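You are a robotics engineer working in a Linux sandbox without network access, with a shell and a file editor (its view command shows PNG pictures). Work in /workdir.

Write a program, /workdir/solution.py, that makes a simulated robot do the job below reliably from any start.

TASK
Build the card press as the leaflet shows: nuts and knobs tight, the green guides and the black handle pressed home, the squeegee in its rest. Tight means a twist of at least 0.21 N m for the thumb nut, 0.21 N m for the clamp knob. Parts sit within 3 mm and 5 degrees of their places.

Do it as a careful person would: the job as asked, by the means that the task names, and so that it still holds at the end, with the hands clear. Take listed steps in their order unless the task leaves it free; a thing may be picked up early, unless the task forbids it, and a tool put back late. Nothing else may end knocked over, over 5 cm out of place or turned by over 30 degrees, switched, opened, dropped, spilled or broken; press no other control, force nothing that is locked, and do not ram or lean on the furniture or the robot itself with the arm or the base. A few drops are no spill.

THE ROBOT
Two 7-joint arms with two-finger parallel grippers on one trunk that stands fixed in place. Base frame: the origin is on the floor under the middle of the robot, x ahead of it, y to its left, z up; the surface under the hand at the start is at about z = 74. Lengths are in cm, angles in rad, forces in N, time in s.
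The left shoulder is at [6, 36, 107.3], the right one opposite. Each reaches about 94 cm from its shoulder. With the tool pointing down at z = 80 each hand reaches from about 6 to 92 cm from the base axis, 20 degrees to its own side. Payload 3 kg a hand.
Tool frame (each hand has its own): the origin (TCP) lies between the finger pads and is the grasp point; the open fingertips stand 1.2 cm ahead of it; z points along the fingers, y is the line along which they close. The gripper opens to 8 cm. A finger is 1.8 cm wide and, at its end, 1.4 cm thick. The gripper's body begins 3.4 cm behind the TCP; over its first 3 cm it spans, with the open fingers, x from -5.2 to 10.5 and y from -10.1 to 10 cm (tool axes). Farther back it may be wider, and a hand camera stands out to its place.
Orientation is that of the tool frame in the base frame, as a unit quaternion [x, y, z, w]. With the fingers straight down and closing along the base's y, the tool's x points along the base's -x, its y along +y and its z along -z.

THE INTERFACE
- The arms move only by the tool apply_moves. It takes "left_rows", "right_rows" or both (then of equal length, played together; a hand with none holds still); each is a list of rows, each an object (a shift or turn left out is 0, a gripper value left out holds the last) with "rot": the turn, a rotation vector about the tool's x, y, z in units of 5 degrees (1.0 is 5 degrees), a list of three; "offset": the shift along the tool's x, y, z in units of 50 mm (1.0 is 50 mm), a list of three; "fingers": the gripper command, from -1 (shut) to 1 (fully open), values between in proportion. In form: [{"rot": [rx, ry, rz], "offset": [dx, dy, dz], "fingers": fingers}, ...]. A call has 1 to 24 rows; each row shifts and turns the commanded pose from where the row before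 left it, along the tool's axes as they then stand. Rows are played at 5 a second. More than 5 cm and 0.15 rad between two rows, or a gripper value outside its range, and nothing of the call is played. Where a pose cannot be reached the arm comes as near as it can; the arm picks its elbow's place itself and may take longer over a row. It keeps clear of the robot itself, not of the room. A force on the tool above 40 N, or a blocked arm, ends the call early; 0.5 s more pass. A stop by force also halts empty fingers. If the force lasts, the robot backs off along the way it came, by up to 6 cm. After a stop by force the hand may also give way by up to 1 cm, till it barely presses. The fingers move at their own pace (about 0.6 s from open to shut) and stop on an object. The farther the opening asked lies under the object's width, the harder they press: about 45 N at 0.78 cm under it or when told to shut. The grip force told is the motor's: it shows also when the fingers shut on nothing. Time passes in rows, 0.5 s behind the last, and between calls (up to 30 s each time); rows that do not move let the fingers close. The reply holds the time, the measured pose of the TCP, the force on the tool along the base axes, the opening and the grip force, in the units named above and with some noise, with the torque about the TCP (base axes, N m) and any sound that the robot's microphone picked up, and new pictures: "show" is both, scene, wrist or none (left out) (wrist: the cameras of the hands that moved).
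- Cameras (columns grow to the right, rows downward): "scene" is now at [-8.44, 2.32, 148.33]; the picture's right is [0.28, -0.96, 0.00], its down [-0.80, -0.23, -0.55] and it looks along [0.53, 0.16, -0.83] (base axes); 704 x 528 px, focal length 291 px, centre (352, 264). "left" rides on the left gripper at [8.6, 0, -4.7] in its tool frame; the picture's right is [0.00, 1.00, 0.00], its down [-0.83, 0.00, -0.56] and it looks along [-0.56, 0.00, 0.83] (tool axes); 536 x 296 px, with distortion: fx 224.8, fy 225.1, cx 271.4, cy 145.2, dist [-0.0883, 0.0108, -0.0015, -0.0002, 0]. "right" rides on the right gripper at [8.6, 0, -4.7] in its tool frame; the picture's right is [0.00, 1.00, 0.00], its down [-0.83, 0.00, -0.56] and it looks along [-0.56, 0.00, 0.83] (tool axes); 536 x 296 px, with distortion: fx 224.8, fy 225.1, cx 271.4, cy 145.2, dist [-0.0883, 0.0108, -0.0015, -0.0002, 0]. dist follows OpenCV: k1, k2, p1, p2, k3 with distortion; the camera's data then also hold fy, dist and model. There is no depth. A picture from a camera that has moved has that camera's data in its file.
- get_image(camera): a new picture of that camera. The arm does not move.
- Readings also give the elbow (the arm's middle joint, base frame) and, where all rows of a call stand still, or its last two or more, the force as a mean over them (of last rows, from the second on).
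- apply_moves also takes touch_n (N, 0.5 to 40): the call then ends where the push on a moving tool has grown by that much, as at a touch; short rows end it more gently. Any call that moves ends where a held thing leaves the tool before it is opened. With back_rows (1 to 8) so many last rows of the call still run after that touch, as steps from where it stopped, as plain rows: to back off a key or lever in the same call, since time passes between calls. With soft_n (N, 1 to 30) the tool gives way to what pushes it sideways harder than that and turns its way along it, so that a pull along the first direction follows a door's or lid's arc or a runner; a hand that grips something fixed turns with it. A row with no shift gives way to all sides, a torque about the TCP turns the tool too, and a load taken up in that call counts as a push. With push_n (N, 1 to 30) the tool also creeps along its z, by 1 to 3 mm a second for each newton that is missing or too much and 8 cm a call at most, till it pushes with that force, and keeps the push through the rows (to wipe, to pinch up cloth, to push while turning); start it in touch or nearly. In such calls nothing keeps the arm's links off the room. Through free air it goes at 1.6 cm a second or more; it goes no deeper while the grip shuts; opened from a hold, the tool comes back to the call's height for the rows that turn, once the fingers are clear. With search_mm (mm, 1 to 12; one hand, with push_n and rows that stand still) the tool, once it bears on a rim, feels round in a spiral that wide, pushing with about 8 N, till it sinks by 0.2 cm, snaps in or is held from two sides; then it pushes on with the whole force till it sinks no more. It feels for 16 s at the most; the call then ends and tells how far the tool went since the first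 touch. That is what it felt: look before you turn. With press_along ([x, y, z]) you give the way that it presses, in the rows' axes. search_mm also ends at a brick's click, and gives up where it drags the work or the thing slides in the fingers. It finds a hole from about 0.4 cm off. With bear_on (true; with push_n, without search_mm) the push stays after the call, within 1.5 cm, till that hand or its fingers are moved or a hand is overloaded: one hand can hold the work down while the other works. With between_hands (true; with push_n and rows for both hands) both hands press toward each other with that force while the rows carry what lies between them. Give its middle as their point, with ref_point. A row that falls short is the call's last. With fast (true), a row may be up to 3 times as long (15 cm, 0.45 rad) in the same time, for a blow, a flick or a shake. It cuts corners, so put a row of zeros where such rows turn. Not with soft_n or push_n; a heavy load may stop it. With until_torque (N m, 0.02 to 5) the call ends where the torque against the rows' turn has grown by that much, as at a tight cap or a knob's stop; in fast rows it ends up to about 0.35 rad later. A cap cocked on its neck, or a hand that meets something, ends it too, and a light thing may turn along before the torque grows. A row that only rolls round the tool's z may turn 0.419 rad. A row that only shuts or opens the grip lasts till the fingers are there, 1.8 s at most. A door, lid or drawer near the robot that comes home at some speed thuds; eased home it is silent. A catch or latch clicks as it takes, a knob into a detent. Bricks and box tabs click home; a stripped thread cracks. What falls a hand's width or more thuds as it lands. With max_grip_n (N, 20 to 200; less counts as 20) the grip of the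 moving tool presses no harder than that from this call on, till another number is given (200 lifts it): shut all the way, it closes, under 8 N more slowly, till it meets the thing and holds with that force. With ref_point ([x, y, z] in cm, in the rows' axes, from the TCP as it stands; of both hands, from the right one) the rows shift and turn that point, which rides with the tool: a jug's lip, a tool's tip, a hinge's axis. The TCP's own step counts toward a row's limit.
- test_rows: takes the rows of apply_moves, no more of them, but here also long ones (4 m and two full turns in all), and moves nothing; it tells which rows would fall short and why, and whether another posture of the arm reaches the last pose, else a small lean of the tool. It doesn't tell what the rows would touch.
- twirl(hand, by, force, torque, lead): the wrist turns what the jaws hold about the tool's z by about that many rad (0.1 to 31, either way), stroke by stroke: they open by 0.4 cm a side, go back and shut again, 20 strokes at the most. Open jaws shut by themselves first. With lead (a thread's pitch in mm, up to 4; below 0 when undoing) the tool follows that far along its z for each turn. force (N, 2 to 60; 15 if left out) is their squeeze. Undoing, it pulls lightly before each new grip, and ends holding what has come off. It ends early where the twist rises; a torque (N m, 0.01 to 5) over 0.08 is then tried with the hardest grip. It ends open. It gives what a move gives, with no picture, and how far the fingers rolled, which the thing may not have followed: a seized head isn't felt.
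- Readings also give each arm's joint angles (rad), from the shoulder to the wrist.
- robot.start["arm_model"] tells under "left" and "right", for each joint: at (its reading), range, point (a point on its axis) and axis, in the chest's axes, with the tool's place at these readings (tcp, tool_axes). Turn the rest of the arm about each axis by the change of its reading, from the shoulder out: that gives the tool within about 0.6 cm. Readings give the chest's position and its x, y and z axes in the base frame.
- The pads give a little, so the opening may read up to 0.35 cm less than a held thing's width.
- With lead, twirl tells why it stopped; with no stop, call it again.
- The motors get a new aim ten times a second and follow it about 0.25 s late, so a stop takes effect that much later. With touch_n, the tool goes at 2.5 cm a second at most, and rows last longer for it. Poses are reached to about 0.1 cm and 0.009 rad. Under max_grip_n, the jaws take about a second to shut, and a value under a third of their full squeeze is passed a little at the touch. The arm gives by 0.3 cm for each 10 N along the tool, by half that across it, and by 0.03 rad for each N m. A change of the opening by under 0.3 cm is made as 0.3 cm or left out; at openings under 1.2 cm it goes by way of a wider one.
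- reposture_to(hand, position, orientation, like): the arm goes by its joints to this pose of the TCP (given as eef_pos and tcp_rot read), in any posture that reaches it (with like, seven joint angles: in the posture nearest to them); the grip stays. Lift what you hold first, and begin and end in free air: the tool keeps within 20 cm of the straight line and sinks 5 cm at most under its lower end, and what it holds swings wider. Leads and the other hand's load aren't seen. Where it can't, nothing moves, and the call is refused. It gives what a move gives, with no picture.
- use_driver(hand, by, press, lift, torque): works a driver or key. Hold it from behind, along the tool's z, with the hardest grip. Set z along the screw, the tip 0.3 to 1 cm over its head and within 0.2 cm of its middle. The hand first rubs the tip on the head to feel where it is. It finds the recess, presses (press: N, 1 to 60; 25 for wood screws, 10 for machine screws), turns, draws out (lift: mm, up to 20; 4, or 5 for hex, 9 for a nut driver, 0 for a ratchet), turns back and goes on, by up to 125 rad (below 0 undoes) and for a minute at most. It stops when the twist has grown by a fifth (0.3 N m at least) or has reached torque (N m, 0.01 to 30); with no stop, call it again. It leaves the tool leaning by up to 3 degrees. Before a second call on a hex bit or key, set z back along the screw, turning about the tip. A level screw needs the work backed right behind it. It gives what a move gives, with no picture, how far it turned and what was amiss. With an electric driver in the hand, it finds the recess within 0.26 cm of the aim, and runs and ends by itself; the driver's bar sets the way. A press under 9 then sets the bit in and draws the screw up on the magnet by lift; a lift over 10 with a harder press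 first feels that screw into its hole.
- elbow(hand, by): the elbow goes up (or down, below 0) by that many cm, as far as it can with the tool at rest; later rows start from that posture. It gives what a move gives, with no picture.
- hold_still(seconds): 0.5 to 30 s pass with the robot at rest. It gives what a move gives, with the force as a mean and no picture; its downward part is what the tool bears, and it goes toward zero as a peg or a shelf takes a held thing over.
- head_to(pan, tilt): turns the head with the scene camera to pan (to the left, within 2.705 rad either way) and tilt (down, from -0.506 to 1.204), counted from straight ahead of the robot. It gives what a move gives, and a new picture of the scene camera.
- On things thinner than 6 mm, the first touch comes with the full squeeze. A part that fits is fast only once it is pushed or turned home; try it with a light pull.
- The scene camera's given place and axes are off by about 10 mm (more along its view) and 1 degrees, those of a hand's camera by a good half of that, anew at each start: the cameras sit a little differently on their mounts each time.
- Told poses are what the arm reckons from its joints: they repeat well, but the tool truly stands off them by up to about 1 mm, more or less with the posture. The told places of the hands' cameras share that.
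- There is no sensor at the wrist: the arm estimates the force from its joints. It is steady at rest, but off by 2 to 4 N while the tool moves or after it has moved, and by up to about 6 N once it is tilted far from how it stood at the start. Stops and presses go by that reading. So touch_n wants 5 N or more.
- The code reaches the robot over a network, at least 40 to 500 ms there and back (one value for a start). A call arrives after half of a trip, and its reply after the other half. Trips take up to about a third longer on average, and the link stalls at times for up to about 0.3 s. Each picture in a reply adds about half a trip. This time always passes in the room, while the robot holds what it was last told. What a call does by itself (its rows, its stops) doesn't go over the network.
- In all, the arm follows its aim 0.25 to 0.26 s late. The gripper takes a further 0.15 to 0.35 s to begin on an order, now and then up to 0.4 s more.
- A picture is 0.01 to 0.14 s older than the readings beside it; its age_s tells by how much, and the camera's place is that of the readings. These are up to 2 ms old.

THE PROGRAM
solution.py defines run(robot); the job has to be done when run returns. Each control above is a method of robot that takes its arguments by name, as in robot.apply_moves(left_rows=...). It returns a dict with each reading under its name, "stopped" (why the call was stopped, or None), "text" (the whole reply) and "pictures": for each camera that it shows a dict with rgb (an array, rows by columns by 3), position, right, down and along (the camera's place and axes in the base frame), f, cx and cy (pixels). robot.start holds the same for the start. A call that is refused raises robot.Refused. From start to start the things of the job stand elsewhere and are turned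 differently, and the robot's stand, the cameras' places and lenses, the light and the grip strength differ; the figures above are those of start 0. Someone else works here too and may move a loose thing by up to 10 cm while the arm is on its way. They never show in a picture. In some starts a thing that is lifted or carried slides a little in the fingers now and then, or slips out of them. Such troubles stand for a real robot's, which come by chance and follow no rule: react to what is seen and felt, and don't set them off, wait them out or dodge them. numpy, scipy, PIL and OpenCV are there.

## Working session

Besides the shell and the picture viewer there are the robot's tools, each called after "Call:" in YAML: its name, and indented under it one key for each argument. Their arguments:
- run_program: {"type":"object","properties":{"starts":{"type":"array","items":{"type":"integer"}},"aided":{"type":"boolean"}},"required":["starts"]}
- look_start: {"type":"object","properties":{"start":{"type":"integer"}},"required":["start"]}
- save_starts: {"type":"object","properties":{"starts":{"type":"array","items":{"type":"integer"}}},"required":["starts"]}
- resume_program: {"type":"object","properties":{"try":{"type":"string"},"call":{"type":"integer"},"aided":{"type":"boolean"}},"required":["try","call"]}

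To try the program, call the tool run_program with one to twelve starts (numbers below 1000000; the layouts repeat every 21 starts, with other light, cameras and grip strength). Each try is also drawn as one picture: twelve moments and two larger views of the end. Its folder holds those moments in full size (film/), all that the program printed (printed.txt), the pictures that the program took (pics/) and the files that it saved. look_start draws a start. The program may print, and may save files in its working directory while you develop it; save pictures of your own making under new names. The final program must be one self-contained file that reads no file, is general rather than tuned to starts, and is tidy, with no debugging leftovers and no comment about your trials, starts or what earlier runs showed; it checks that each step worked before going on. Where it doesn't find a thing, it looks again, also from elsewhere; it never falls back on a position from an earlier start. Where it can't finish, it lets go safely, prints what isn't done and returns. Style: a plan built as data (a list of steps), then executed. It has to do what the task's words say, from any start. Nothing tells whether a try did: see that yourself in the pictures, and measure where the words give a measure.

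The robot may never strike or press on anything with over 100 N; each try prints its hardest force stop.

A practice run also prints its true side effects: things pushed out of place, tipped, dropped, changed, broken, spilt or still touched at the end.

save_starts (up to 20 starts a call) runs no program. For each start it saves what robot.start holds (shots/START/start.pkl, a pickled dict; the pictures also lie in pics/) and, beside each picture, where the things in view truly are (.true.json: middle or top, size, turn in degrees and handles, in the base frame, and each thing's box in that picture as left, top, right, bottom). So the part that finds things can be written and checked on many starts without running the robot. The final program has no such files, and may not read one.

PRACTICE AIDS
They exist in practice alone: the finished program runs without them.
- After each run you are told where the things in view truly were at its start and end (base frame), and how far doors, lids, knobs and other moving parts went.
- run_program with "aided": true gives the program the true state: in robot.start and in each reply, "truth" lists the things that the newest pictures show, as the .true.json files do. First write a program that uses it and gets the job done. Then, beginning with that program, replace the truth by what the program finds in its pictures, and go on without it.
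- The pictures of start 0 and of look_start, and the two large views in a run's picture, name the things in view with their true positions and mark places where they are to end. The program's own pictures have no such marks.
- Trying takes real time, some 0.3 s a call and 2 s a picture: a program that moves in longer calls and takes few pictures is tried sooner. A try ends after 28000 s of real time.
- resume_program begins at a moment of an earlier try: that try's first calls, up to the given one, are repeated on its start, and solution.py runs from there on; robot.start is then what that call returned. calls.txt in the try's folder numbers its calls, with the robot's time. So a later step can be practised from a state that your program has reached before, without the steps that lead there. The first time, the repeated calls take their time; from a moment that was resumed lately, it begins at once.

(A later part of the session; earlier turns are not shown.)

```bash
cd /workdir; ls; ls src runs; wc -l src/*; cat src/build.sh; cat src/a_geom.py
```

```text
__pycache__
pics
runs
shots
solution.py
src
start0
v
runs:
002_start1
004_start0
005_start0
006_start1
007_start2
007_start3

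src:
a_geom.py
b_model.py
build.sh
c_view.py
cal0.npy
cal0.py
cal1.npy
cal1.py
dev_pre.py
e_arm.py
explib.py
f_world.py
meas.py
meas2.py
meas3.py
t.py
x_data.py
  207 src/a_geom.py
   89 src/b_model.py
    3 src/build.sh
  140 src/c_view.py
    1 src/cal0.npy
   35 src/cal0.py
    2 src/cal1.npy
   34 src/cal1.py
   26 src/dev_pre.py
  251 src/e_arm.py
   50 src/explib.py
  162 src/f_world.py
   49 src/meas.py
   26 src/meas2.py
   24 src/meas3.py
   53 src/t.py
   15 src/x_data.py
 1167 total
#!/bin/bash
# usage: build.sh [extra files]: a development build with logging
cd /workdir/src; cat a_geom.py dev_pre.py [b-k]_*.py "$@" > ../solution.py; python3 -m py_compile ../solution.py
"""Build the card press as its leaflet shows.

Lengths are in cm, angles in degrees unless said otherwise, and a pose is a 4 x 4 matrix.
Every part is a model of convex solids whose edges are fitted to the hand cameras' pictures.
"""
import itertools
from dataclasses import dataclass, field

import cv2
import numpy as np
from scipy import ndimage
from scipy.spatial.transform import Rotation

X, Y, Z = np.eye(3)
HANDS = ("left", "right")


class Setback(Exception):
    """A step did not work this time."""


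# ---------------------------------------------------------------- geometry

def unit(v):
    v = np.asarray(v, float)
    return v / (np.linalg.norm(v, axis=-1, keepdims=True) + 1e-12)


def length(v):
    return np.linalg.norm(v, axis=-1)


def turn(vector):
    """The rotation matrix of a rotation vector."""
    return Rotation.from_rotvec(vector, degrees=True).as_matrix()


def turn_vector(rot):
    return Rotation.from_matrix(rot[..., :3, :3]).as_rotvec(degrees=True)


def angle(a, b):
    return np.degrees(np.arccos(np.clip((unit(a) * unit(b)).sum(-1), -1, 1)))


def swing(a, b):
    """The least rotation that takes direction a to direction b."""
    axis = np.cross(unit(a), unit(b))
    if length(axis) < 1e-9:
        axis = np.cross(a, [0.3, 0.5, 0.8])
    return turn(unit(axis) * angle(a, b))


def heading(v):
    return np.degrees(np.arctan2(v[..., 1], v[..., 0]))


def wrap(degrees):
    return (degrees + 180) % 360 - 180


def pose(at=(0, 0, 0), rot=np.eye(3)):
    matrix = np.eye(4)
    matrix[:3, :3], matrix[:3, 3] = rot[:3, :3], at
    return matrix


def inverse(matrix):
    return np.linalg.inv(matrix)


def carry(matrix, points):
    return np.asarray(points, float) @ matrix[:3, :3].T + matrix[:3, 3]


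def shifted(matrix, by):
    return pose(matrix[:3, 3] + by, matrix)


def nudged(matrix, step):
    """The pose shifted and turned along its own axes; step holds cm, then degrees."""
    return matrix @ pose(step[:3], turn(step[3:]))


def difference(a, b):
    """The step that nudges pose a to pose b."""
    between = inverse(a) @ b
    return np.r_[between[:3, 3], turn_vector(between)]


class Solid:
    """A convex body through a stack of rings, each with the same number of corners."""

    def __init__(self, rings):
        self.rings = rings = np.array(rings, float)
        self.corners = rings.reshape(-1, 3)
        self.centre = self.corners.mean(0)
        self.radius = length(self.corners - self.centre).max()
        onward = np.roll(rings, -1, 1)
        sides = unit(np.cross(onward[1:] - rings[:-1], rings[1:] - onward[:-1]))
        self.sides = sides * np.sign((sides * (rings[1:] - self.centre)).sum(-1))[..., None]
        ends = rings[[0, -1]]
        caps = unit(np.cross(ends[:, 1] - ends[:, 0], ends[:, 2] - ends[:, 0]))
        self.caps = caps * np.sign((caps * (ends[:, 0] - self.centre)).sum(-1))[:, None]
        self.normals = np.vstack([self.sides.reshape(-1, 3), self.caps])
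        self.offsets = (self.normals * np.vstack([rings[1:].reshape(-1, 3), ends[:, 0]])).sum(1)

    def moved(self, matrix):
        return Solid(carry(matrix, self.rings))

    def gap(self, points):
        """How far the points lie outside at least; below zero inside."""
        return (points @ self.normals.T - self.offsets).max(-1)

    def hides(self, points, eye, grow=-0.02):
        """Which of the points the body hides from the eye."""
        start = points @ self.normals.T - self.offsets - grow
        rate = (eye - points) @ self.normals.T
        rate = np.where(abs(rate) < 1e-9, 1e-9, rate)
        share = -start / rate
        enter = np.where(rate < 0, share, 0).max(1, initial=0)
        leave = np.where(rate > 0, share, 1).min(1, initial=1)
        return enter < leave

    def edges(self):
        """For every edge: its two ends and the normals of its two faces."""
        rings, count = self.rings, self.rings.shape[1]
        faces = np.concatenate([np.tile(self.caps[0], (1, count, 1)), self.sides,
                                np.tile(self.caps[1], (1, count, 1))])
        around = np.stack([rings, np.roll(rings, -1, 1), faces[:-1], faces[1:]], 2)
        along = np.stack([rings[:-1], rings[1:], self.sides, np.roll(self.sides, 1, 1)], 2)
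        return np.vstack([around.reshape(-1, 4, 3), along.reshape(-1, 4, 3)])

    def skin(self, spacing):
        """Points spread over the surface."""
        def between(a, b):
            return np.linspace(a, b, 2 + int(length(a - b).max() / spacing))
        rings = np.concatenate(between(self.rings, np.roll(self.rings, -1, 1))[:-1], 1)
        stack = [rings[0] * 0 + rings[0].mean(0), *rings, rings[-1] * 0 + rings[-1].mean(0)]
        points = np.vstack([self.corners] + [between(a, b).reshape(-1, 3)
                                             for a, b in zip(stack, stack[1:])])
        return points[np.unique(np.round(points / spacing * 1.3), axis=0, return_index=True)[1]]


def oblong(xs, ys, z):
    return [[xs[0], ys[0], z], [xs[1], ys[0], z], [xs[1], ys[1], z], [xs[0], ys[1], z]]


def box(xs, ys, zs):
    return Solid([oblong(xs, ys, z) for z in zs])


def circle(radius, z, sides=24):
    around = np.arange(sides) * 2 * np.pi / sides
    return np.stack([radius * np.cos(around), radius * np.sin(around), np.full(sides, z)], 1)


def lathed(profile, at=(0, 0, 0), axis=Z, sides=24):
    """A round body from (height, radius) pairs."""
    return Solid(carry(pose(at, swing(Z, axis)), [circle(r, z, sides) for z, r in profile]))


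def outline(points, normal=Z):
    """A closed line on a face, in the form of edges."""
    points = np.asarray(points, float)
    normals = np.tile(normal, (len(points), 1))
    return np.stack([points, np.roll(points, -1, 0), normals, normals], 1)


def rim(at, radius, normal=Z):
    return outline(circle(radius, 0, 16) + at, normal)


class Shape:
    """Solids and the lines on their faces, with points along all edges."""

    def __init__(self, solids, marks=(), spacing=0.27):
        self.solids = solids
        self.corners = np.vstack([solid.corners for solid in solids])
        self.radius = length(self.corners).max()
        groups = [solid.edges() for solid in solids] + list(marks)
        edges = np.vstack(groups)
        owner = np.repeat(np.arange(len(groups)), [len(group) for group in groups])
        span = edges[:, 1] - edges[:, 0]
        counts = 1 + (length(span) / spacing).astype(int)
        index = np.repeat(np.arange(len(edges)), counts)
        share = np.concatenate([(np.arange(n) + 0.5) / n for n in counts])
        points = edges[index, 0] + span[index] * share[:, None]
        free = np.ones(len(points), bool)
        for number, solid in enumerate(solids):
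            free &= (solid.gap(points) > 0.01) | (owner[index] == number)
        free |= owner[index] >= len(solids)
        index = index[free]
        self.points, self.tangents = points[free], unit(span[index])
        self.faces = edges[index, 2:]
        self.weights = length(span[index]) / counts[index] / spacing
        self.marked = owner[index] >= len(solids)
        self.sharp = self.marked | (angle(self.faces[:, 0], self.faces[:, 1]) > 60)

    def seen_from(self, eye):
        """The edge points that show from the eye, and which of them lie on a contour."""
        facing = (self.faces * unit(eye - self.points)[:, None]).sum(-1)
        contour = (facing[:, 0] > 0) != (facing[:, 1] > 0)
        index = np.flatnonzero(contour | self.sharp & (facing.min(1) > 0.12))
        for solid in self.solids:
            index = index[~solid.hides(self.points[index], eye)]
        return index, contour[index]
```

```bash
cd /workdir; cat src/b_model.py src/c_view.py
```

```text
# ---------------------------------------------------------------- the kit
# The base's frame lies in the middle of its top, with x toward the hinge.

MAT_TOP, TABLE_TOP = -2.02, -2.9
SIDES = (-1, 1)
GUIDE_HOLES = np.array([[-5.5, 9.8, 0], [-9.7, 5.5, 0], [-9.7, -5.5, 0], [-5.5, -9.8, 0]])


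def pin(at, radius, top):
    return lathed([(0, radius), (top - at[2] - 0.14, radius), (top - at[2], radius - 0.1)], at)


BASE = Shape([box((-14.5, 14.5), (-13.5, 13.5), (-1.8, 0)),
              box((-13.4, -11.6), (-5.6, 5.6), (0, 1.3))]
             + [pin([x, 10.5 * side, 0], 0.39, top)
                for x, top in ((8.4, 3.15), (12.6, 4.4)) for side in SIDES],
             [rim(hole, 0.44) for hole in GUIDE_HOLES]
             + [outline(oblong((-12.93, -12.07), (-5.13, 5.13), 1.3))], spacing=0.6)
TABLE = box((-19.5, 70), (-85, 85), (TABLE_TOP - 3, TABLE_TOP))
MAT = box((-16.5, 16.5), (-43, 43), (TABLE_TOP, MAT_TOP))
RACK = box((-13.9, -11.1), (-39.8, -18.2), (MAT_TOP, MAT_TOP + 1.45))
HOLDER = box((-14.4, -12.6), (23.4, 34.6), (MAT_TOP, MAT_TOP + 1.3))
LEAFLET = Solid([[[0, y, 0], [15.2, y, 26.2], [15.2, y, 0]] for y in (-21.2, 21.2)])

BLOCK = Shape([box((-3.2, 3.2), (-1.2, 1.2), (-0.97, -0.1)),
               box((-3.2, -0.55), (-1.2, 1.2), (-0.1, 0.97)),
               box((0.55, 3.2), (-1.2, 1.2), (-0.1, 0.97))],
              [rim([2.1 * end, 0, 0.97 * face], 0.45, Z * face) for end in SIDES for face in SIDES])
COVER = Shape([box((-3.2, 3.2), (-1.2, 1.2), (-0.44, 0.44))],
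              [rim([2.1 * end, 0, 0.44 * face], 0.45, Z * face) for end in SIDES for face in SIDES])
BAR = Shape([box((-8, 8), (-2, 2), (-0.44, 0.44))],
            [rim([5.5 * end, 0, 0.44 * face], 0.36, Z * face) for end in SIDES for face in SIDES])
NUT = Shape([lathed([(-0.5, 1.38), (0.5, 1.38)]), lathed([(-1, 0.8), (-0.5, 0.8)])],
            [rim(0.5 * Z, 0.41), rim(-Z, 0.41, -Z)])
KNOB = Shape([lathed([(-0.6, 1.4), (0.6, 1.4)], sides=7), lathed([(-1.2, 0.7), (-0.6, 0.7)])],
             [rim(0.6 * Z, 0.31), rim(-1.2 * Z, 0.31, -Z)])
GUIDE = Shape([lathed([(-0.2, 1.29), (0.2, 1.29)]), lathed([(0.2, 0.69), (1.4, 0.69), (2, 0.48)]),
               lathed([(-1.3, 0.29), (-1.15, 0.38), (-0.2, 0.38)])], spacing=0.2)
HANDLE = Shape([lathed([(-0.6, 1.08), (-0.45, 1.2), (0.45, 1.2), (0.6, 1.08)]),
                lathed([(-2, 0.86), (-0.6, 0.86)])], spacing=0.2)
BEAM = Shape([box((-2, 2), (-9.1, 9.1), (-0.8, 1)), box((-4.2, -2), (-9.1, 9.1), (-1, -0.6))]
             + [lathed([(0, 0.45), (2.55, 0.45)], [1.3, 9.1 * side, 0.5], Y * side) for side in SIDES]
             + [pin([-1.3, 5.5 * side, 1], 0.3, 3.4) for side in SIDES], spacing=0.4)
SCREEN = Shape([box((-8, 8), (7, 9), (-0.8, 0.8)), box((-8, 8), (-9, -7), (-0.8, 0.8)),
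                box((6, 8), (-7, 7), (-0.8, 0.8)), box((-8, -6), (-7, 7), (-0.8, 0.8)),
                box((-6.1, 6.1), (-7.1, 7.1), (-0.8, -0.75)), pin([-7, 0, 0.8], 0.39, 1.95)],
               spacing=0.45)
SQUEEGEE = Shape([Solid([oblong((-w, w), (-4.95, 4.95), z) for z, w in ((-2, 0.76), (1.95, 0.76))]),
                  box((-0.3, 0.3), (-4.95, 4.95), (-3.5, -2))], spacing=0.35)


# ---------------------------------------------------------------- the hand, in the tool's frame

PAD = 0.3 * Z
DOWN = np.diag([-1.0, 1.0, -1.0])
PALM = [Solid([oblong((-2, 2), (-10.2, 10.2), -3.4), oblong((-3.1, 3.1), (-10.4, 10.4), -11)]),
        box((-5.3, -2), (-2.1, 2.1), (-8.2, -4.2)),
        Solid([[[7.2, y, -5.9], [9.1, y, -4.5], [11.3, y, -7], [9.5, y, -8.4]] for y in (-1.7, 1.7)]),
        Solid([[[2, y, -8.5], [8, y, -6.5], [8, y, -8], [2, y, -10.2]] for y in (-0.6, 0.6)]),
        box((-3.8, 3.8), (-10, 10), (-15.5, -11)),
        lathed([(-30, 4.7), (-11, 4.7)], sides=12)]


def finger_solids(width, grow=0.0):
    solids = []
    for side in SIDES:
        def ring(x, inner, outer, z):
            ys = (side * (width / 2 + inner - grow), side * (width / 2 + outer + grow))
            return oblong((-x - grow, x + grow), ys, z)
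        solids += [Solid([ring(0.9, 0, 1.4, 1.2 + grow), ring(0.9, 0, 1.5, -0.6 - grow)]),
                   Solid([ring(0.9, 0.9, 1.5, -0.6), ring(1, 1.5, 2.6, -2.3)]),
                   Solid([ring(1.05, 0.8, 2.6, -2.2 + grow), ring(1.05, 0.8, 2.7, -3.4)])]
    return solids


PALM_POINTS = np.vstack([solid.skin(spacing) for solid, spacing in zip(PALM, (1.5, 1, 1, 2, 3, 3))])
FINGER_POINTS = np.vstack([solid.skin(0.55) for solid in finger_solids(0.002)])


def finger_points(width):
    """Points on both fingers, for one opening or for an array of them."""
    return FINGER_POINTS + np.multiply.outer(np.asarray(width) / 2, np.sign(FINGER_POINTS) * Y)


def tool_turn(yaw, pitch=0.0):
    """The tool pointing down, leaned about its closing line and then turned about the vertical."""
    return turn(Z * yaw) @ turn(Y * pitch) @ DOWN


# ---------------------------------------------------------------- pictures

def camera_pose(picture):
    axes = np.stack([picture[name] for name in ("right", "down", "along")], 1)
    return pose(picture["position"], Rotation.from_matrix(axes).as_matrix())


class View:
    """A picture with the pose of its camera, and the solids of the hand that took it."""

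    def __init__(self, picture, correction=np.eye(4), hand_solids=()):
        self.told = camera_pose(picture)
        self.pose = self.told @ correction
        self.hand_solids = list(hand_solids)
        self.focal = np.array([picture["f"], picture.get("fy", picture["f"])])
        self.middle = np.array([picture["cx"], picture["cy"]])
        self.dist = np.array(picture.get("dist", np.zeros(5)), float)
        self.rgb = cv2.GaussianBlur(np.asarray(picture["rgb"], np.float32), (0, 0), 0.6)
        self.size = np.array(self.rgb.shape[1::-1])

    @property
    def eye(self):
        return self.pose[:3, 3]

    def project(self, points):
        local = (points - self.eye) @ self.pose[:3, :3]
        flat = np.clip(local[..., :2] / np.maximum(local[..., 2:], 0.05), -3, 3)
        x, y = flat[..., 0], flat[..., 1]
        k1, k2, p1, p2 = self.dist[:4]
        square = x * x + y * y
        gain = 1 + k1 * square + k2 * square ** 2
        bent = np.stack([x * gain + 2 * p1 * x * y + p2 * (square + 2 * x * x),
                         y * gain + 2 * p2 * x * y + p1 * (square + 2 * y * y)], -1)
        return bent * self.focal + self.middle

    def rays(self, pixels):
        flat = (np.reshape(pixels, (-1, 1, 2)) - self.middle) / self.focal
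        flat = cv2.undistortPoints(flat, np.eye(3), self.dist)[:, 0]
        return unit(np.c_[flat, np.ones(len(flat))] @ self.pose[:3, :3].T)

    def at_height(self, pixels, z):
        rays = self.rays(pixels)
        return self.eye + rays * (z - self.eye[2]) / np.minimum(rays[:, 2:], -0.01)

    def shows(self, points, others=()):
        """Which points are in the picture and hidden neither by the hand nor by other solids."""
        pixels = self.project(points)
        shown = ((pixels > 2) & (pixels < self.size - 3)).all(1)
        if shown.any():
            middle = points[shown].mean(0)
            spread, sight = length(points[shown] - middle).max(), self.eye - middle
            for solid in [*self.hand_solids, *others]:
                along = np.clip((solid.centre - middle) @ sight / (sight @ sight), 0, 1)
                if length(middle + along * sight - solid.centre) < solid.radius + spread:
                    shown[shown] = ~solid.hides(points[shown], self.eye)
        return shown

    def sample(self, pixels, image=None):
        pixels = pixels.astype(np.float32)
        return cv2.remap(self.rgb if image is None else image, pixels[..., 0], pixels[..., 1],
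                         cv2.INTER_CUBIC, borderMode=cv2.BORDER_REPLICATE)


class Trace:
    """The edge points of a shape in one view, each matched to the nearest clear edge there."""

    def __init__(self, view, shape, at, reach, others=()):
        self.view = view
        index, contour = shape.seen_from(carry(inverse(at), view.eye))
        shown = view.shows(carry(at, shape.points[index]), others)
        self.share = shape.weights[index[shown]].sum() / (shape.weights[index].sum() + 1e-9)
        self.index, self.contour = index[shown], contour[shown]
        self.points = shape.points[self.index]
        pixels = view.project(carry(at, self.points))
        run = view.project(carry(at, self.points + 0.01 * shape.tangents[self.index])) - pixels
        self.normals = unit(run)[:, ::-1] * [1, -1]
        self.extent = shape.weights[self.index] * np.minimum(length(run) / 0.12, 1)
        self.targets, self.weights, self.support = pixels, self.extent, self.extent
        if len(pixels):
            self.match(pixels, unit(run), reach)

    def match(self, pixels, tangents, reach):
        steps = np.arange(-reach - 1, reach + 1.01, 0.5)
        line = pixels[:, None] + steps[:, None] * self.normals[:, None]
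        before, after = (self.view.sample(line + side * tangents[:, None]) for side in (-0.6, 0.6))
        colours = (before + after) / 2
        across = length(colours[:, 2:] - colours[:, :-2])
        along = length(after - before)[:, 1:-1] / 1.2
        steps = steps[1:-1]
        contrast = across / (3 + 0.05 * colours[:, 1:-1].mean(-1))
        clear = contrast ** 2 / (1 + contrast ** 2) * (across / (np.hypot(across, along) + 1e-6)) ** 6
        peaks = np.zeros(across.shape, bool)
        peaks[:, 1:-1] = (across[:, 1:-1] >= across[:, :-2]) & (across[:, 1:-1] > across[:, 2:])
        merit = peaks * clear * contrast ** 0.3 * np.exp(-(steps / reach) ** 2)
        rows, best = np.arange(len(pixels)), np.clip(merit.argmax(1), 1, len(steps) - 2)
        low, top, high = (across[rows, best + k] for k in (-1, 0, 1))
        found = steps[best] + np.clip(0.25 * (high - low) / (2 * top - low - high + 1e-6), -0.3, 0.3)
        self.targets = pixels + found[:, None] * self.normals
        self.weights = self.extent * (peaks * clear)[rows, best]
        self.support = self.weights * np.exp(-(found / 1.1) ** 2)

    def misses(self, at):
        """How many pixels each point lies off its edge, with the shape at this pose."""
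        return ((self.view.project(carry(at, self.points)) - self.targets) * self.normals).sum(1)


def robust_step(misses, weights, scale, pull, spread):
    """The step that best cancels misses(step); a prior of that spread draws it toward pull."""
    count = len(pull)
    now = misses(np.zeros(count))
    slope = np.stack([(misses(0.01 * axis) - now) / 0.01 for axis in np.eye(count)], 1)
    prior, step = 1 / np.square(spread), np.zeros(count)
    for width in (2 * scale, scale, scale):
        weighted = slope.T * weights / (1 + ((now + slope @ step) / width) ** 2) ** 2
        step = np.linalg.solve(weighted @ slope + np.diag(prior), prior * pull - weighted @ now)
    return step


def fit(shape, start, views, reaches=(5, 4, 3, 2, 1.5), spread=(2, 20), others=()):
    """The pose near the start at which the shape's edges meet those in the views."""
    at, spread = start, np.repeat(spread, 6 // len(spread))
    for reach in reaches:
        traces = [Trace(view, shape, at, reach, others) for view in views]

        def misses(step):
            moved = nudged(at, step)
            return np.concatenate([trace.misses(moved) for trace in traces])
        weights = np.concatenate([trace.weights for trace in traces])
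        at = nudged(at, robust_step(misses, weights, 0.6 * reach, difference(at, start), spread))
    return at


def edge_score(shape, at, views, others=()):
    """The share of the shape's visible edges that the views bear out."""
    traces = [Trace(view, shape, at, 1.5, others) for view in views]
    if max((trace.share for trace in traces), default=0) < 0.1:
        return 0.0
    return sum(t.support.sum() for t in traces) / (sum(t.extent.sum() for t in traces) + 1)
```

```bash
cd /workdir; cat src/e_arm.py src/dev_pre.py src/x_data.py
```

```text
# ---------------------------------------------------------------- room for the hands

class HeightMap:
    """How high things stand over each spot of the table."""

    CELL, LOW, CELLS = 0.15, np.array([5.0, -90.0]), (800, 1400)

    def __init__(self, solids, under=None):
        self.tops = np.zeros(self.CELLS, np.float32) if under is None else under.tops.copy()
        self.widened = {0: self.tops}
        for solid in solids:
            low, high = self.cells(solid.corners.min(0)), self.cells(solid.corners.max(0)) + 1
            window = np.s_[low[0]:high[0], low[1]:high[1]]
            spots = np.moveaxis(np.mgrid[window], 0, -1) * self.CELL + self.LOW
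            rise = np.where(abs(solid.normals[:, 2]) < 1e-6, 1e-6, solid.normals[:, 2])
            levels = (solid.offsets - spots @ solid.normals[:, :2].T) / rise
            top, bottom = levels[..., rise > 0].min(-1), levels[..., rise < 0].max(-1)
            self.tops[window] = np.maximum(self.tops[window], np.where(top >= bottom, top, 0))

    def cells(self, points):
        cells = np.rint((points[..., :2] - self.LOW) / self.CELL).astype(np.int32)
        return np.clip(cells, 0, np.array(self.CELLS, np.int32) - 1)

    def height(self, points, within=0):
        """The highest top within that distance of each point."""
        if within not in self.widened:
            size = 2 * round(within / self.CELL) + 1
            form = cv2.MORPH_ELLIPSE if within < 2 else cv2.MORPH_RECT
            self.widened[within] = cv2.dilate(self.tops, cv2.getStructuringElement(form, (size, size)))
        cells = self.cells(points)
        return self.widened[within][cells[..., 0], cells[..., 1]]

    def headroom(self, poses, points, within):
        """For each pose, the least height of its points over everything within that distance."""
        placed = points @ np.swapaxes(poses[:, :3, :3], 1, 2) + poses[:, None, :3, 3]
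        return (placed[..., 2] - self.height(placed, within)).min(1)


# ---------------------------------------------------------------- the arms

def glide(start, end, twist=None):
    """Poses along the straight way; with a twist, the tool rolls by that much as its axis swings."""
    shares = np.linspace(0, 1, 25)[:, None]
    if twist is None:
        rots = start[:3, :3] @ turn(shares * difference(start, end)[3:])
    else:
        lean = turn_vector(swing(start[:3, 2], end[:3, 2]))
        rots = turn(shares * lean) @ start[:3, :3] @ turn(shares * twist * Z)
    spots = start[:3, 3] + shares * (end[:3, 3] - start[:3, 3])
    return np.array([pose(spot, rot) for spot, rot in zip(spots, rots)])


def paced(way, speed):
    """One pose a row along the way, setting off and arriving gently. speed is in cm a second."""
    steps = np.array([difference(a, b) for a, b in zip(way, way[1:])])
    rows = np.r_[0, np.cumsum(np.maximum(length(steps[:, :3]) * 5 / speed, length(steps[:, 3:]) / 8) + 1e-6)]
    for count in itertools.count(1):
        strides = np.minimum(1, np.minimum(np.arange(count) + 1, count - np.arange(count)) * 8 / speed)
        if strides.sum() >= rows[-1]:
            break
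    marks = np.interp(np.cumsum(strides) * rows[-1] / strides.sum(), rows, np.arange(len(way)))
    legs = np.minimum(marks.astype(int), len(steps) - 1)
    return [nudged(way[leg], steps[leg] * (mark - leg)) for leg, mark in zip(legs, marks)]


@dataclass
class Postures:
    """For each of some tool poses: the strain of the best posture (infinite out of reach), its
    wrist and elbow, and the bearing of the wrist about the tool's axis."""
    strain: np.ndarray
    wrist: np.ndarray
    elbow: np.ndarray
    bearing: np.ndarray


class Arm:
    """One arm: what it was told, what it reads, what it holds, and its camera."""

    UPPER, FORE, TOOL, CRANK = 32.66, 39.28, 20.7, 8.8
    UPPER_KINK, FORE_KINK = np.radians([14.63, 12.13])

    def __init__(self, robot, hand):
        self.robot, self.hand = robot, hand
        self.side = 1 if hand == "left" else -1
        model = robot.start["arm_model"][hand]
        self.shoulder = np.add(model["point"][0], robot.start["chest position"])
        self.limits = np.degrees(model["range"])
        self.rest_joints = list(model["at"])
        self.correction = np.eye(4)
        self.mounts = []
        self.load = self.grip = None
        self.read(robot.start)
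        self.aim = self.pose

    def read(self, reply):
        def reading(name):
            return np.array(reply[f"{self.hand}_{name}"], float)
        self.pose = pose(reading("eef_pos"), Rotation.from_quat(reading("tcp_rot")).as_matrix())
        self.force, self.torque = reading("ft_force"), reading("ft_torque")
        self.width, self.squeeze = float(reading("grip_width")), float(reading("gripper_force"))
        self.joints, self.elbow = np.degrees(reading("joint angles")), reading("elbow")
        self.stopped, self.text = reply["stopped"], reply["text"]
        picture = reply.get("pictures", {}).get(self.hand)
        if picture:
            self.mounts.append(inverse(self.pose) @ camera_pose(picture))
            mean = np.mean(self.mounts, 0)
            self.mount = pose(mean[:3, 3], Rotation.from_matrix(mean[:3, :3]).as_matrix())
            self.pose = camera_pose(picture) @ inverse(self.mount)
            fingers = [solid.moved(self.pose) for solid in finger_solids(self.width, 0.15)]
            self.view = View(picture, self.correction, fingers)
            self.view.tool = self.pose
            dbg_view(self, picture, reply)

    def call(self, control, **arguments):
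        """Run a control that steers the tool by itself, and go on from where it ends."""
        self.read(getattr(self.robot, control)(hand=self.hand, **arguments))
        dbg_call(self, control, arguments)
        self.aim = self.pose

    def play(self, poses, width=None, **options):
        """Move through these poses, one a row. Tells whether the tool got to the last of them."""
        for first in range(0, len(poses), 24):
            rows = []
            for target in poses[first:first + 24]:
                step = difference(self.aim, target) / 5
                rows.append({"offset": step[:3].round(6).tolist(), "rot": step[3:].round(6).tolist()})
                self.aim = target
            if width is not None:
                rows[0]["fingers"] = float(np.clip(width / 4 - 1, -1, 1))
            self.read(self.robot.apply_moves(**{f"{self.hand}_rows": rows}, **options))
            dbg_call(self, len(rows), dict(options, width=width))
            miss = difference(self.aim, self.pose)
            astray = length(miss[:3]) > 0.5 or length(miss[3:]) > 2
            if self.stopped or astray or "push_n" in options or "soft_n" in options:
                self.aim = self.pose
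            if self.stopped or astray:
                return False
        return True

    def move(self, target, speed=10, **options):
        return self.play(paced(glide(self.aim, target), speed), **options)

    def open_to(self, width, **options):
        self.play([self.aim], width, **options)

    def look(self):
        self.play([self.aim], show="wrist")
        return self.view

    def postures(self, tools):
        """Solve the arm for each tool pose, trying every bearing of the wrist about the tool's axis."""
        tools = np.asarray(tools, np.float32)
        low, high = self.limits[6]
        last_joint = np.linspace(low + 10, high - 10, 45, dtype=np.float32)
        bearing = np.radians(180 + self.side * last_joint)
        x, y, z, spot = (tools[:, None, :3, k] for k in range(4))
        crank = np.cos(bearing)[:, None] * x + np.sin(bearing)[:, None] * y
        wrist = spot - self.TOOL * z - self.CRANK * crank
        span = length(wrist - self.shoulder)
        out = (wrist - self.shoulder) / span[..., None]
        aside = unit(np.cross(Z, out))
        up = np.cross(out, aside)

        def corner(a, b, opposite):
            return np.arccos(np.clip((a * a + b * b - opposite ** 2) / (2 * a * b), -1, 1))

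        def dot(a, b):
            return np.einsum("...k,...k", a, b)
        fold = np.degrees(np.pi - corner(self.UPPER, self.FORE, span) + self.UPPER_KINK + self.FORE_KINK)
        droop, lift = corner(self.FORE, span, self.UPPER) + self.FORE_KINK, corner(self.UPPER, span, self.FORE)
        hinge = np.cross(crank, z)
        wanted = dot(out, hinge) / np.tan(droop) / (np.hypot(dot(up, hinge), dot(aside, hinge)) + 1e-9)
        swivel = np.arctan2(dot(aside, hinge), dot(up, hinge)) - np.arccos(np.clip(wanted, -1, 1))
        to_elbow = np.cos(swivel)[..., None] * up + np.sin(swivel)[..., None] * aside
        forearm = np.cos(droop)[..., None] * out - np.sin(droop)[..., None] * to_elbow
        bend = np.degrees(np.arctan2(dot(forearm, crank), dot(forearm, z)))
        roll = np.degrees(np.arccos(np.clip(dot(np.cross(to_elbow, out), hinge), -1, 1)))
        swivel = abs(wrap(np.degrees(swivel)))
        strain = ((swivel / 30) ** 2 + (np.maximum(0, fold - 160) / 12) ** 2
                  + (np.maximum(0, span - 67) / 4) ** 2 + (np.maximum(0, roll - 70) / 40) ** 2
                  + (np.maximum(0, 25 - bend) / 20) ** 2
                  + (np.maximum(0, abs(last_joint - (low + high) / 2) - 125) / 30) ** 2)
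        strain[(abs(wanted) > 1) | (swivel > 35) | (fold > self.limits[3, 1] - 1.5) | (span > 71.2)
               | (roll > 125) | (bend < 5) | (bend > 165)] = np.inf
        elbow = self.shoulder + self.UPPER * (np.cos(lift)[..., None] * out + np.sin(lift)[..., None] * to_elbow)
        best = strain.argmin(1)
        chosen = np.arange(len(tools)), best
        return Postures(strain[chosen], wrist[chosen], elbow[chosen], np.degrees(bearing[best]))

    def strain(self, tools, heights):
        """The strain of each tool pose; infinite also where the wrist or forearm has no room."""
        found = self.postures(tools)
        for share in (0, 0.3):
            spots = found.wrist + share * (found.elbow - found.wrist)
            for within, above in ((4.5, 9), (8, 5)):
                found.strain[spots[:, 2] < heights.height(spots, within) + above] = np.inf
        return found.strain

    def twist_to(self, target):
        """The roll on the way to the target that keeps the last joint within its range."""
        swung = swing(self.aim[:3, 2], target[:3, 2]) @ self.aim[:3, :3]
        twist = turn_vector(swung.T @ target[:3, :3])[2]
        expected = 180 + self.side * self.joints[6] - self.postures([target]).bearing[0]
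        return expected + wrap(twist - expected)

    def route(self, target, heights, width):
        """A free way to the target: up, across with all the turning, and down."""
        twist = self.twist_to(target)
        points = [PALM_POINTS, finger_points(self.width), finger_points(width)]
        if self.load:
            points.append(carry(self.grip, self.load.kind.skin))
        points, best = np.vstack(points), (np.inf, None)
        arch = np.sin(np.linspace(0, np.pi, 25))[:, None]
        for bow in ([0, 0, 0], [8, 0, 0], [-8, 0, 0], [16, 0, 0], [-16, 0, 0], [0, 0, 12]):
            way = glide(self.aim, target, twist)
            way[:, :3, 3] += arch * bow
            lack = 1.2 - heights.headroom(way, points, 1.5)
            rise = np.maximum(0, np.minimum(np.maximum.accumulate(lack), np.maximum.accumulate(lack[::-1])[::-1]))
            way[:, 2, 3] += ndimage.uniform_filter1d(ndimage.maximum_filter1d(rise, 9, mode="nearest"), 7, mode="nearest")
            cost = rise.max() + length(np.array(bow)) / 4 + np.minimum(self.strain(way, heights), 60).sum() / 4
            if cost < best[0]:
                best = cost, [self.aim, *way, target]
            if cost < 6:
                break
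        return best[1]

    def travel(self, target, heights, width=None):
        """Go to the target over everything on the table; a width is set on the way."""
        for _ in range(2):
            way = self.route(target, heights, self.width if width is None else width)
            if self.play(paced(way, 16 if self.load else 23), width):
                if self.postures([target]).elbow[0, 2] - self.elbow[2] > 2:
                    self.raise_elbow()
                return
            if self.stopped and "reach" not in self.stopped:
                break
            self.raise_elbow()
        raise Setback(f"the {self.hand} hand did not get there: {self.stopped}")

    def raise_elbow(self):
        try:
            self.call("elbow", by=20)
        except self.robot.Refused:
            pass

    def settle(self, target):
        """Come exactly to a pose close by. The arm ignores very small steps, so it takes a run-up."""
        off = pose(target[:3, 3] + [0.25, 0.25, 0.4], turn([1.4, 1.4, 1.4]) @ target[:3, :3])
        return self.play(paced(glide(self.aim, off), 10) + [target])


import pickle as _pk, time as _tm, os as _os
np.set_printoptions(precision=2, suppress=True, linewidth=220)
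_D = dict(n=0, calls=0, t0=_tm.time(), clock=0, log=None, truth={})
def dbg(*a):
    if _D['log'] is None: _D['log'] = open('log.txt', 'w', buffering=1) if __name__ != '__main__' and not _os.environ.get('OFFLINE') else __import__('sys').stdout
    print('[%d %.0f %.0f]' % (_D['calls'], _D['clock'], _tm.time() - _D['t0']), *[round(float(x), 2) if isinstance(x, (float, np.floating)) else x for x in a], file=_D['log'])
def dbg_view(arm, picture, reply):
    if _os.environ.get('OFFLINE'): return
    _os.makedirs('views', exist_ok=True)
    arm.view.n = _D['n']
    p = dict(picture); p['png'] = cv2.imencode('.png', p.pop('rgb'))[1]
    _pk.dump(dict(picture=p, hand=arm.hand, tool=arm.pose, width=arm.width, correction=arm.correction, truth=reply.get('truth'), mount=arm.mount), open('views/%03d.pkl' % _D['n'], 'wb'))
    _D['n'] += 1
def dbg_call(arm, what, options):
    _D['calls'] += 1
    lines = arm.text.split('\n')
    for l in lines:
        if l.startswith('clock'): _D['clock'] = float(l.split(':')[1])
    extra = [l for l in lines if not l.startswith(('clock', 'left_', 'right_', 'chest', 'head', 'left joints', 'right joints'))]
    dbg('   ', arm.hand[0], what, {k: round(float(v), 2) if isinstance(v, float) else v for k, v in options.items() if v is not None and k != 'show'} or '', 'v%d' % (_D['n'] - 1) if 'show' in options else '', arm.pose[:3, 3], 'e', arm.pose[:3, 3] - arm.aim[:3, 3], turn_vector(arm.pose @ inverse(arm.aim)).round(1), 'F', arm.force.round(0), 'T', arm.torque, 'w', arm.width, round(arm.squeeze), *extra)
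def dbg_save(name, data):
    if not _os.environ.get('OFFLINE'): _pk.dump(data, open(name + '.pkl', 'wb'))
def P(at):
    return '%s tilt %.1f/%.0f yaw %.1f' % (at[:3, 3], angle(at[:3, 2], Z), heading(at[:3, 2]), heading(at[:3, 0]))

def run(robot):
    w = World(robot); w.find_base(); w.calibrate()
    dbg_save('base', (w.base, [a.correction for a in w.arms]))
    L, R = w.arms
    for arm, spots in ((R, [(-8, -10), (12, -12), (12, -28), (12, -44), (-8, -44), (-8, -27)]), (L, [(-8, 38), (12, 36), (14, 14), (-8, 18)])):
        for x, y in spots:
            w.look_at(arm, carry(w.base, [x, y, -2]), 32, 0, 20)
    if START == 0:
      for at, yaw in (([50, 30, 92], -30), ([45, 10, 90], -70), ([55, 20, 90], 12)):
        t = pose(at, tool_turn(yaw)); w.go(L, t); L.look(); dbg('before', difference(t, L.pose))
        for k in range(2):
            L.settle(t); L.look(); dbg('after', difference(t, L.pose))
    print('real', _tm.time() - _D['t0'], _tm.ctime())
START = 0
```

```bash
cd /workdir; cat src/f_world.py
```

```text
# ---------------------------------------------------------------- the workplace

def overhead(view, xs, ys, z, image=None):
    """The view laid out on a level plane: rows along x, columns along y."""
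    points = np.stack([*np.meshgrid(xs, ys, indexing="ij"), np.full((len(xs), len(ys)), z)], -1)
    return view.sample(view.project(points), image)


def rough_base(view, table):
    """The white base on its dark mat, as the scene camera sees it; None if it is not there."""
    xs, ys, z = np.arange(15, 105, 0.5), np.arange(-60, 90, 0.5), table - TABLE_TOP
    light = np.log(overhead(view, xs, ys, z).min(-1).clip(5))
    grid = np.stack(np.meshgrid(np.arange(-34, 35), np.arange(-40, 41), [0], indexing="ij"), -1)[:, :, 0] / 2
    best = 0.55, None
    for yaw in range(-30, 31, 3):
        pattern = (abs(grid @ turn(Z * yaw))[..., :2] < [14.5, 13.5]).all(-1).astype(np.float32)
        _, match, _, (column, row) = cv2.minMaxLoc(cv2.matchTemplate(light, pattern, cv2.TM_CCOEFF_NORMED))
        if match > best[0]:
            best = match, pose([xs[row + 34], ys[column + 40], z], turn(Z * yaw))
    dbg('rough base', best[0], best[1] is not None and P(best[1]))
    return best[1]


def guide_hole_pixels(view, base):
    """Pairs of a guide hole of the base and its place in the view."""
    grey = view.rgb.mean(2)
    ground = cv2.morphologyEx(grey, cv2.MORPH_CLOSE, np.ones((23, 23), np.uint8))
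    _, _, stats, spots = cv2.connectedComponentsWithStats((grey < 0.72 * ground).astype(np.uint8))
    places = view.at_height(spots, base[2, 3])
    expected = np.pi * (0.44 * view.focal[0] / ((places - view.eye) @ view.pose[:3, 2])) ** 2
    round_ = (abs(np.log(stats[:, 4] / expected)) < 0.9) & (stats[:, 4] > 0.55 * stats[:, 2] * stats[:, 3])
    spots, places = spots[round_], places[round_]
    offsets = places[:, None] - carry(base, GUIDE_HOLES)
    best = []
    for shift in offsets[length(offsets) < 4.5]:
        misses = length(offsets - shift)
        pairs = [(hole, spots[column.argmin()]) for hole, column in zip(GUIDE_HOLES, misses.T) if column.min() < 1.5]
        best = max(best, pairs, key=len)
    return best if len(best) >= 3 else []


class World:
    """What is known of the workplace, and the two arms that work in it."""

    def __init__(self, robot):
        self.robot = robot
        self.arms = [Arm(robot, hand) for hand in HANDS]
        self.parts = []

    def other(self, arm):
        return self.arms[arm is self.arms[0]]

    def set_fixtures(self, base, leaflet):
        self.base, self.leaflet = base, leaflet
        self.table = base[2, 3] + TABLE_TOP
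        self.fixtures = [solid.moved(base) for solid in (TABLE, MAT, RACK, HOLDER, *BASE.solids)]
        self.fixtures.append(LEAFLET.moved(leaflet))
        self.ground = HeightMap(self.fixtures)

    def part_solids(self, without=None):
        return [solid for part in self.parts if part is not without and part.pose is not None
                for solid in part.solids()]

    def solids(self, without=None):
        return self.fixtures[2:] + self.part_solids(without)

    def heights(self, without=None):
        return HeightMap(self.part_solids(without), self.ground)

    def park(self, arm):
        """Take the arm out to its own side."""
        spot = [arm.shoulder[0] + 34, arm.shoulder[1] + arm.side * 30 + 8, self.table + 30]
        if length(arm.aim[:3, 3] - spot) > 2:
            arm.travel(pose(spot, tool_turn(0)), self.heights())

    def go(self, arm, target, width=None):
        """Send one hand to a pose, after the other has made room."""
        other = self.other(arm)
        nearest = min(arm.side * target[1, 3], arm.side * arm.aim[1, 3])
        if nearest - arm.side * other.aim[1, 3] < 45:
            self.park(other)
        arm.travel(target, self.heights(), width)

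    def viewpoint(self, arm, spot, distance, yaw, pitch):
        """The cost and the tool pose of the view of a spot that comes nearest to the one asked."""
        camera = arm.mount @ arm.correction
        options = np.array(list(itertools.product(range(-180, 180, 15), (-30, -20, -10, 0, 10, 20, 30), (0, 4, 9, 16))))
        rots = turn(np.outer(yaw + options[:, 0], Z)) @ turn(np.outer(options[:, 1], Y)) @ DOWN
        tools = np.array([pose(spot - rot @ carry(camera, Z * (distance + more)), rot)
                          for rot, more in zip(rots, options[:, 2])])
        heights = self.heights()
        cost = abs(options[:, 0]) / 30 + abs(options[:, 1] - pitch) / 15 + options[:, 2] / 3
        cost += arm.strain(tools, heights)
        cost[heights.headroom(tools, np.vstack([PALM_POINTS, finger_points(8)]), 1.5) < 1.2] = np.inf
        return cost.min(), tools[cost.argmin()]

    def look_at(self, arm, spot, distance, yaw, pitch):
        cost, tool = self.viewpoint(arm, spot, distance, yaw, pitch)
        if cost == np.inf:
            raise Setback(f"the {arm.hand} camera cannot see that place")
        self.go(arm, tool, None if arm.load else 8)
        return arm.look()

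    def find_base(self):
        """Place the base roughly with the scene camera, turning the head if need be."""
        table = 74.0
        base = rough_base(View(self.robot.start["pictures"]["scene"]), table)
        for pan in (0.2, 0.6, -0.3):
            if base is None:
                for arm in self.arms:
                    arm.move(pose(arm.shoulder + [36, 20 * arm.side, 5], DOWN), 20)
                base = rough_base(View(self.robot.head_to(pan=pan, tilt=0.9)["pictures"]["scene"]), table)
        if base is None:
            raise Setback("the base of the press is not to be seen")
        self.set_fixtures(base, base @ pose([15, 0, TABLE_TOP]))

    def calibrate(self):
        """Look at the base from several sides; solve for its pose and for how each camera sits."""
        shots = []
        for number, arm in enumerate(self.arms):
            for yaw, pitch, distance, x in ((0, 0, 27, -3), (-40, 10, 21, -6), (0, 30, 22, -5), (40, -20, 20, -7),
                                            (80, 30, 20, -6), (130, 0, 21, -6)):
                view = self.look_at(arm, carry(self.base, [x, 0, 0]), distance, -arm.side * yaw, pitch)
                shots.append((number, view, guide_hole_pixels(view, self.base)))
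        dbg_save('cal', (self.base, [v.n for _, v, _ in shots]))
        self.solve_cameras(shots)
        return [view for _, view, _ in shots]

    def solve_cameras(self, shots):
        if min(sum(bool(holes) for k, _, holes in shots if k == number) for number in (0, 1)) < 3:
            raise Setback("the holes of the base are not to be seen")
        state = [arm.correction for arm in self.arms] + [self.base]

        def apply(step):
            moved = [nudged(matrix, part) for matrix, part in zip(state, step.reshape(3, 6))]
            for number, view, _ in shots:
                view.pose = view.told @ moved[number]
            return moved

        def hole_misses(step):
            base = apply(step)[2]
            return np.concatenate([view.project(carry(base, hole)) - pixel
                                   for _, view, holes in shots for hole, pixel in holes])

        def edge_misses(step):
            base = apply(step)[2]
            return np.concatenate([trace.misses(base) for trace in traces])
        spread = np.r_[np.full(15, 2.0), 1e-4, 1e-4, 3]
        for scale in (20, 5, 1.5, 1):
            state = apply(robust_step(hole_misses, 1.0, scale, np.zeros(18), spread))
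        for reach in (3, 2, 1.5):
            traces = [Trace(view, BASE, state[2], reach) for _, view, _ in shots]
            weights = np.concatenate([t.weights * (1 + 3 * BASE.marked[t.index]) for t in traces])
            state = apply(robust_step(edge_misses, weights, 0.5 * reach, np.zeros(18), spread))
        dbg('calibrated', P(state[2]), [len(h) for _, _, h in shots], [round(float(edge_score(BASE, state[2], [v])), 2) for _, v, _ in shots], difference(np.eye(4), state[0]), difference(np.eye(4), state[1]))
        if edge_score(BASE, state[2], [view for _, view, _ in shots]) < 0.45:
            raise Setback("the pictures of the base do not agree")
        for arm, correction in zip(self.arms, state):
            arm.correction = correction
        self.set_fixtures(state[2], state[2] @ inverse(self.base) @ self.leaflet)
```

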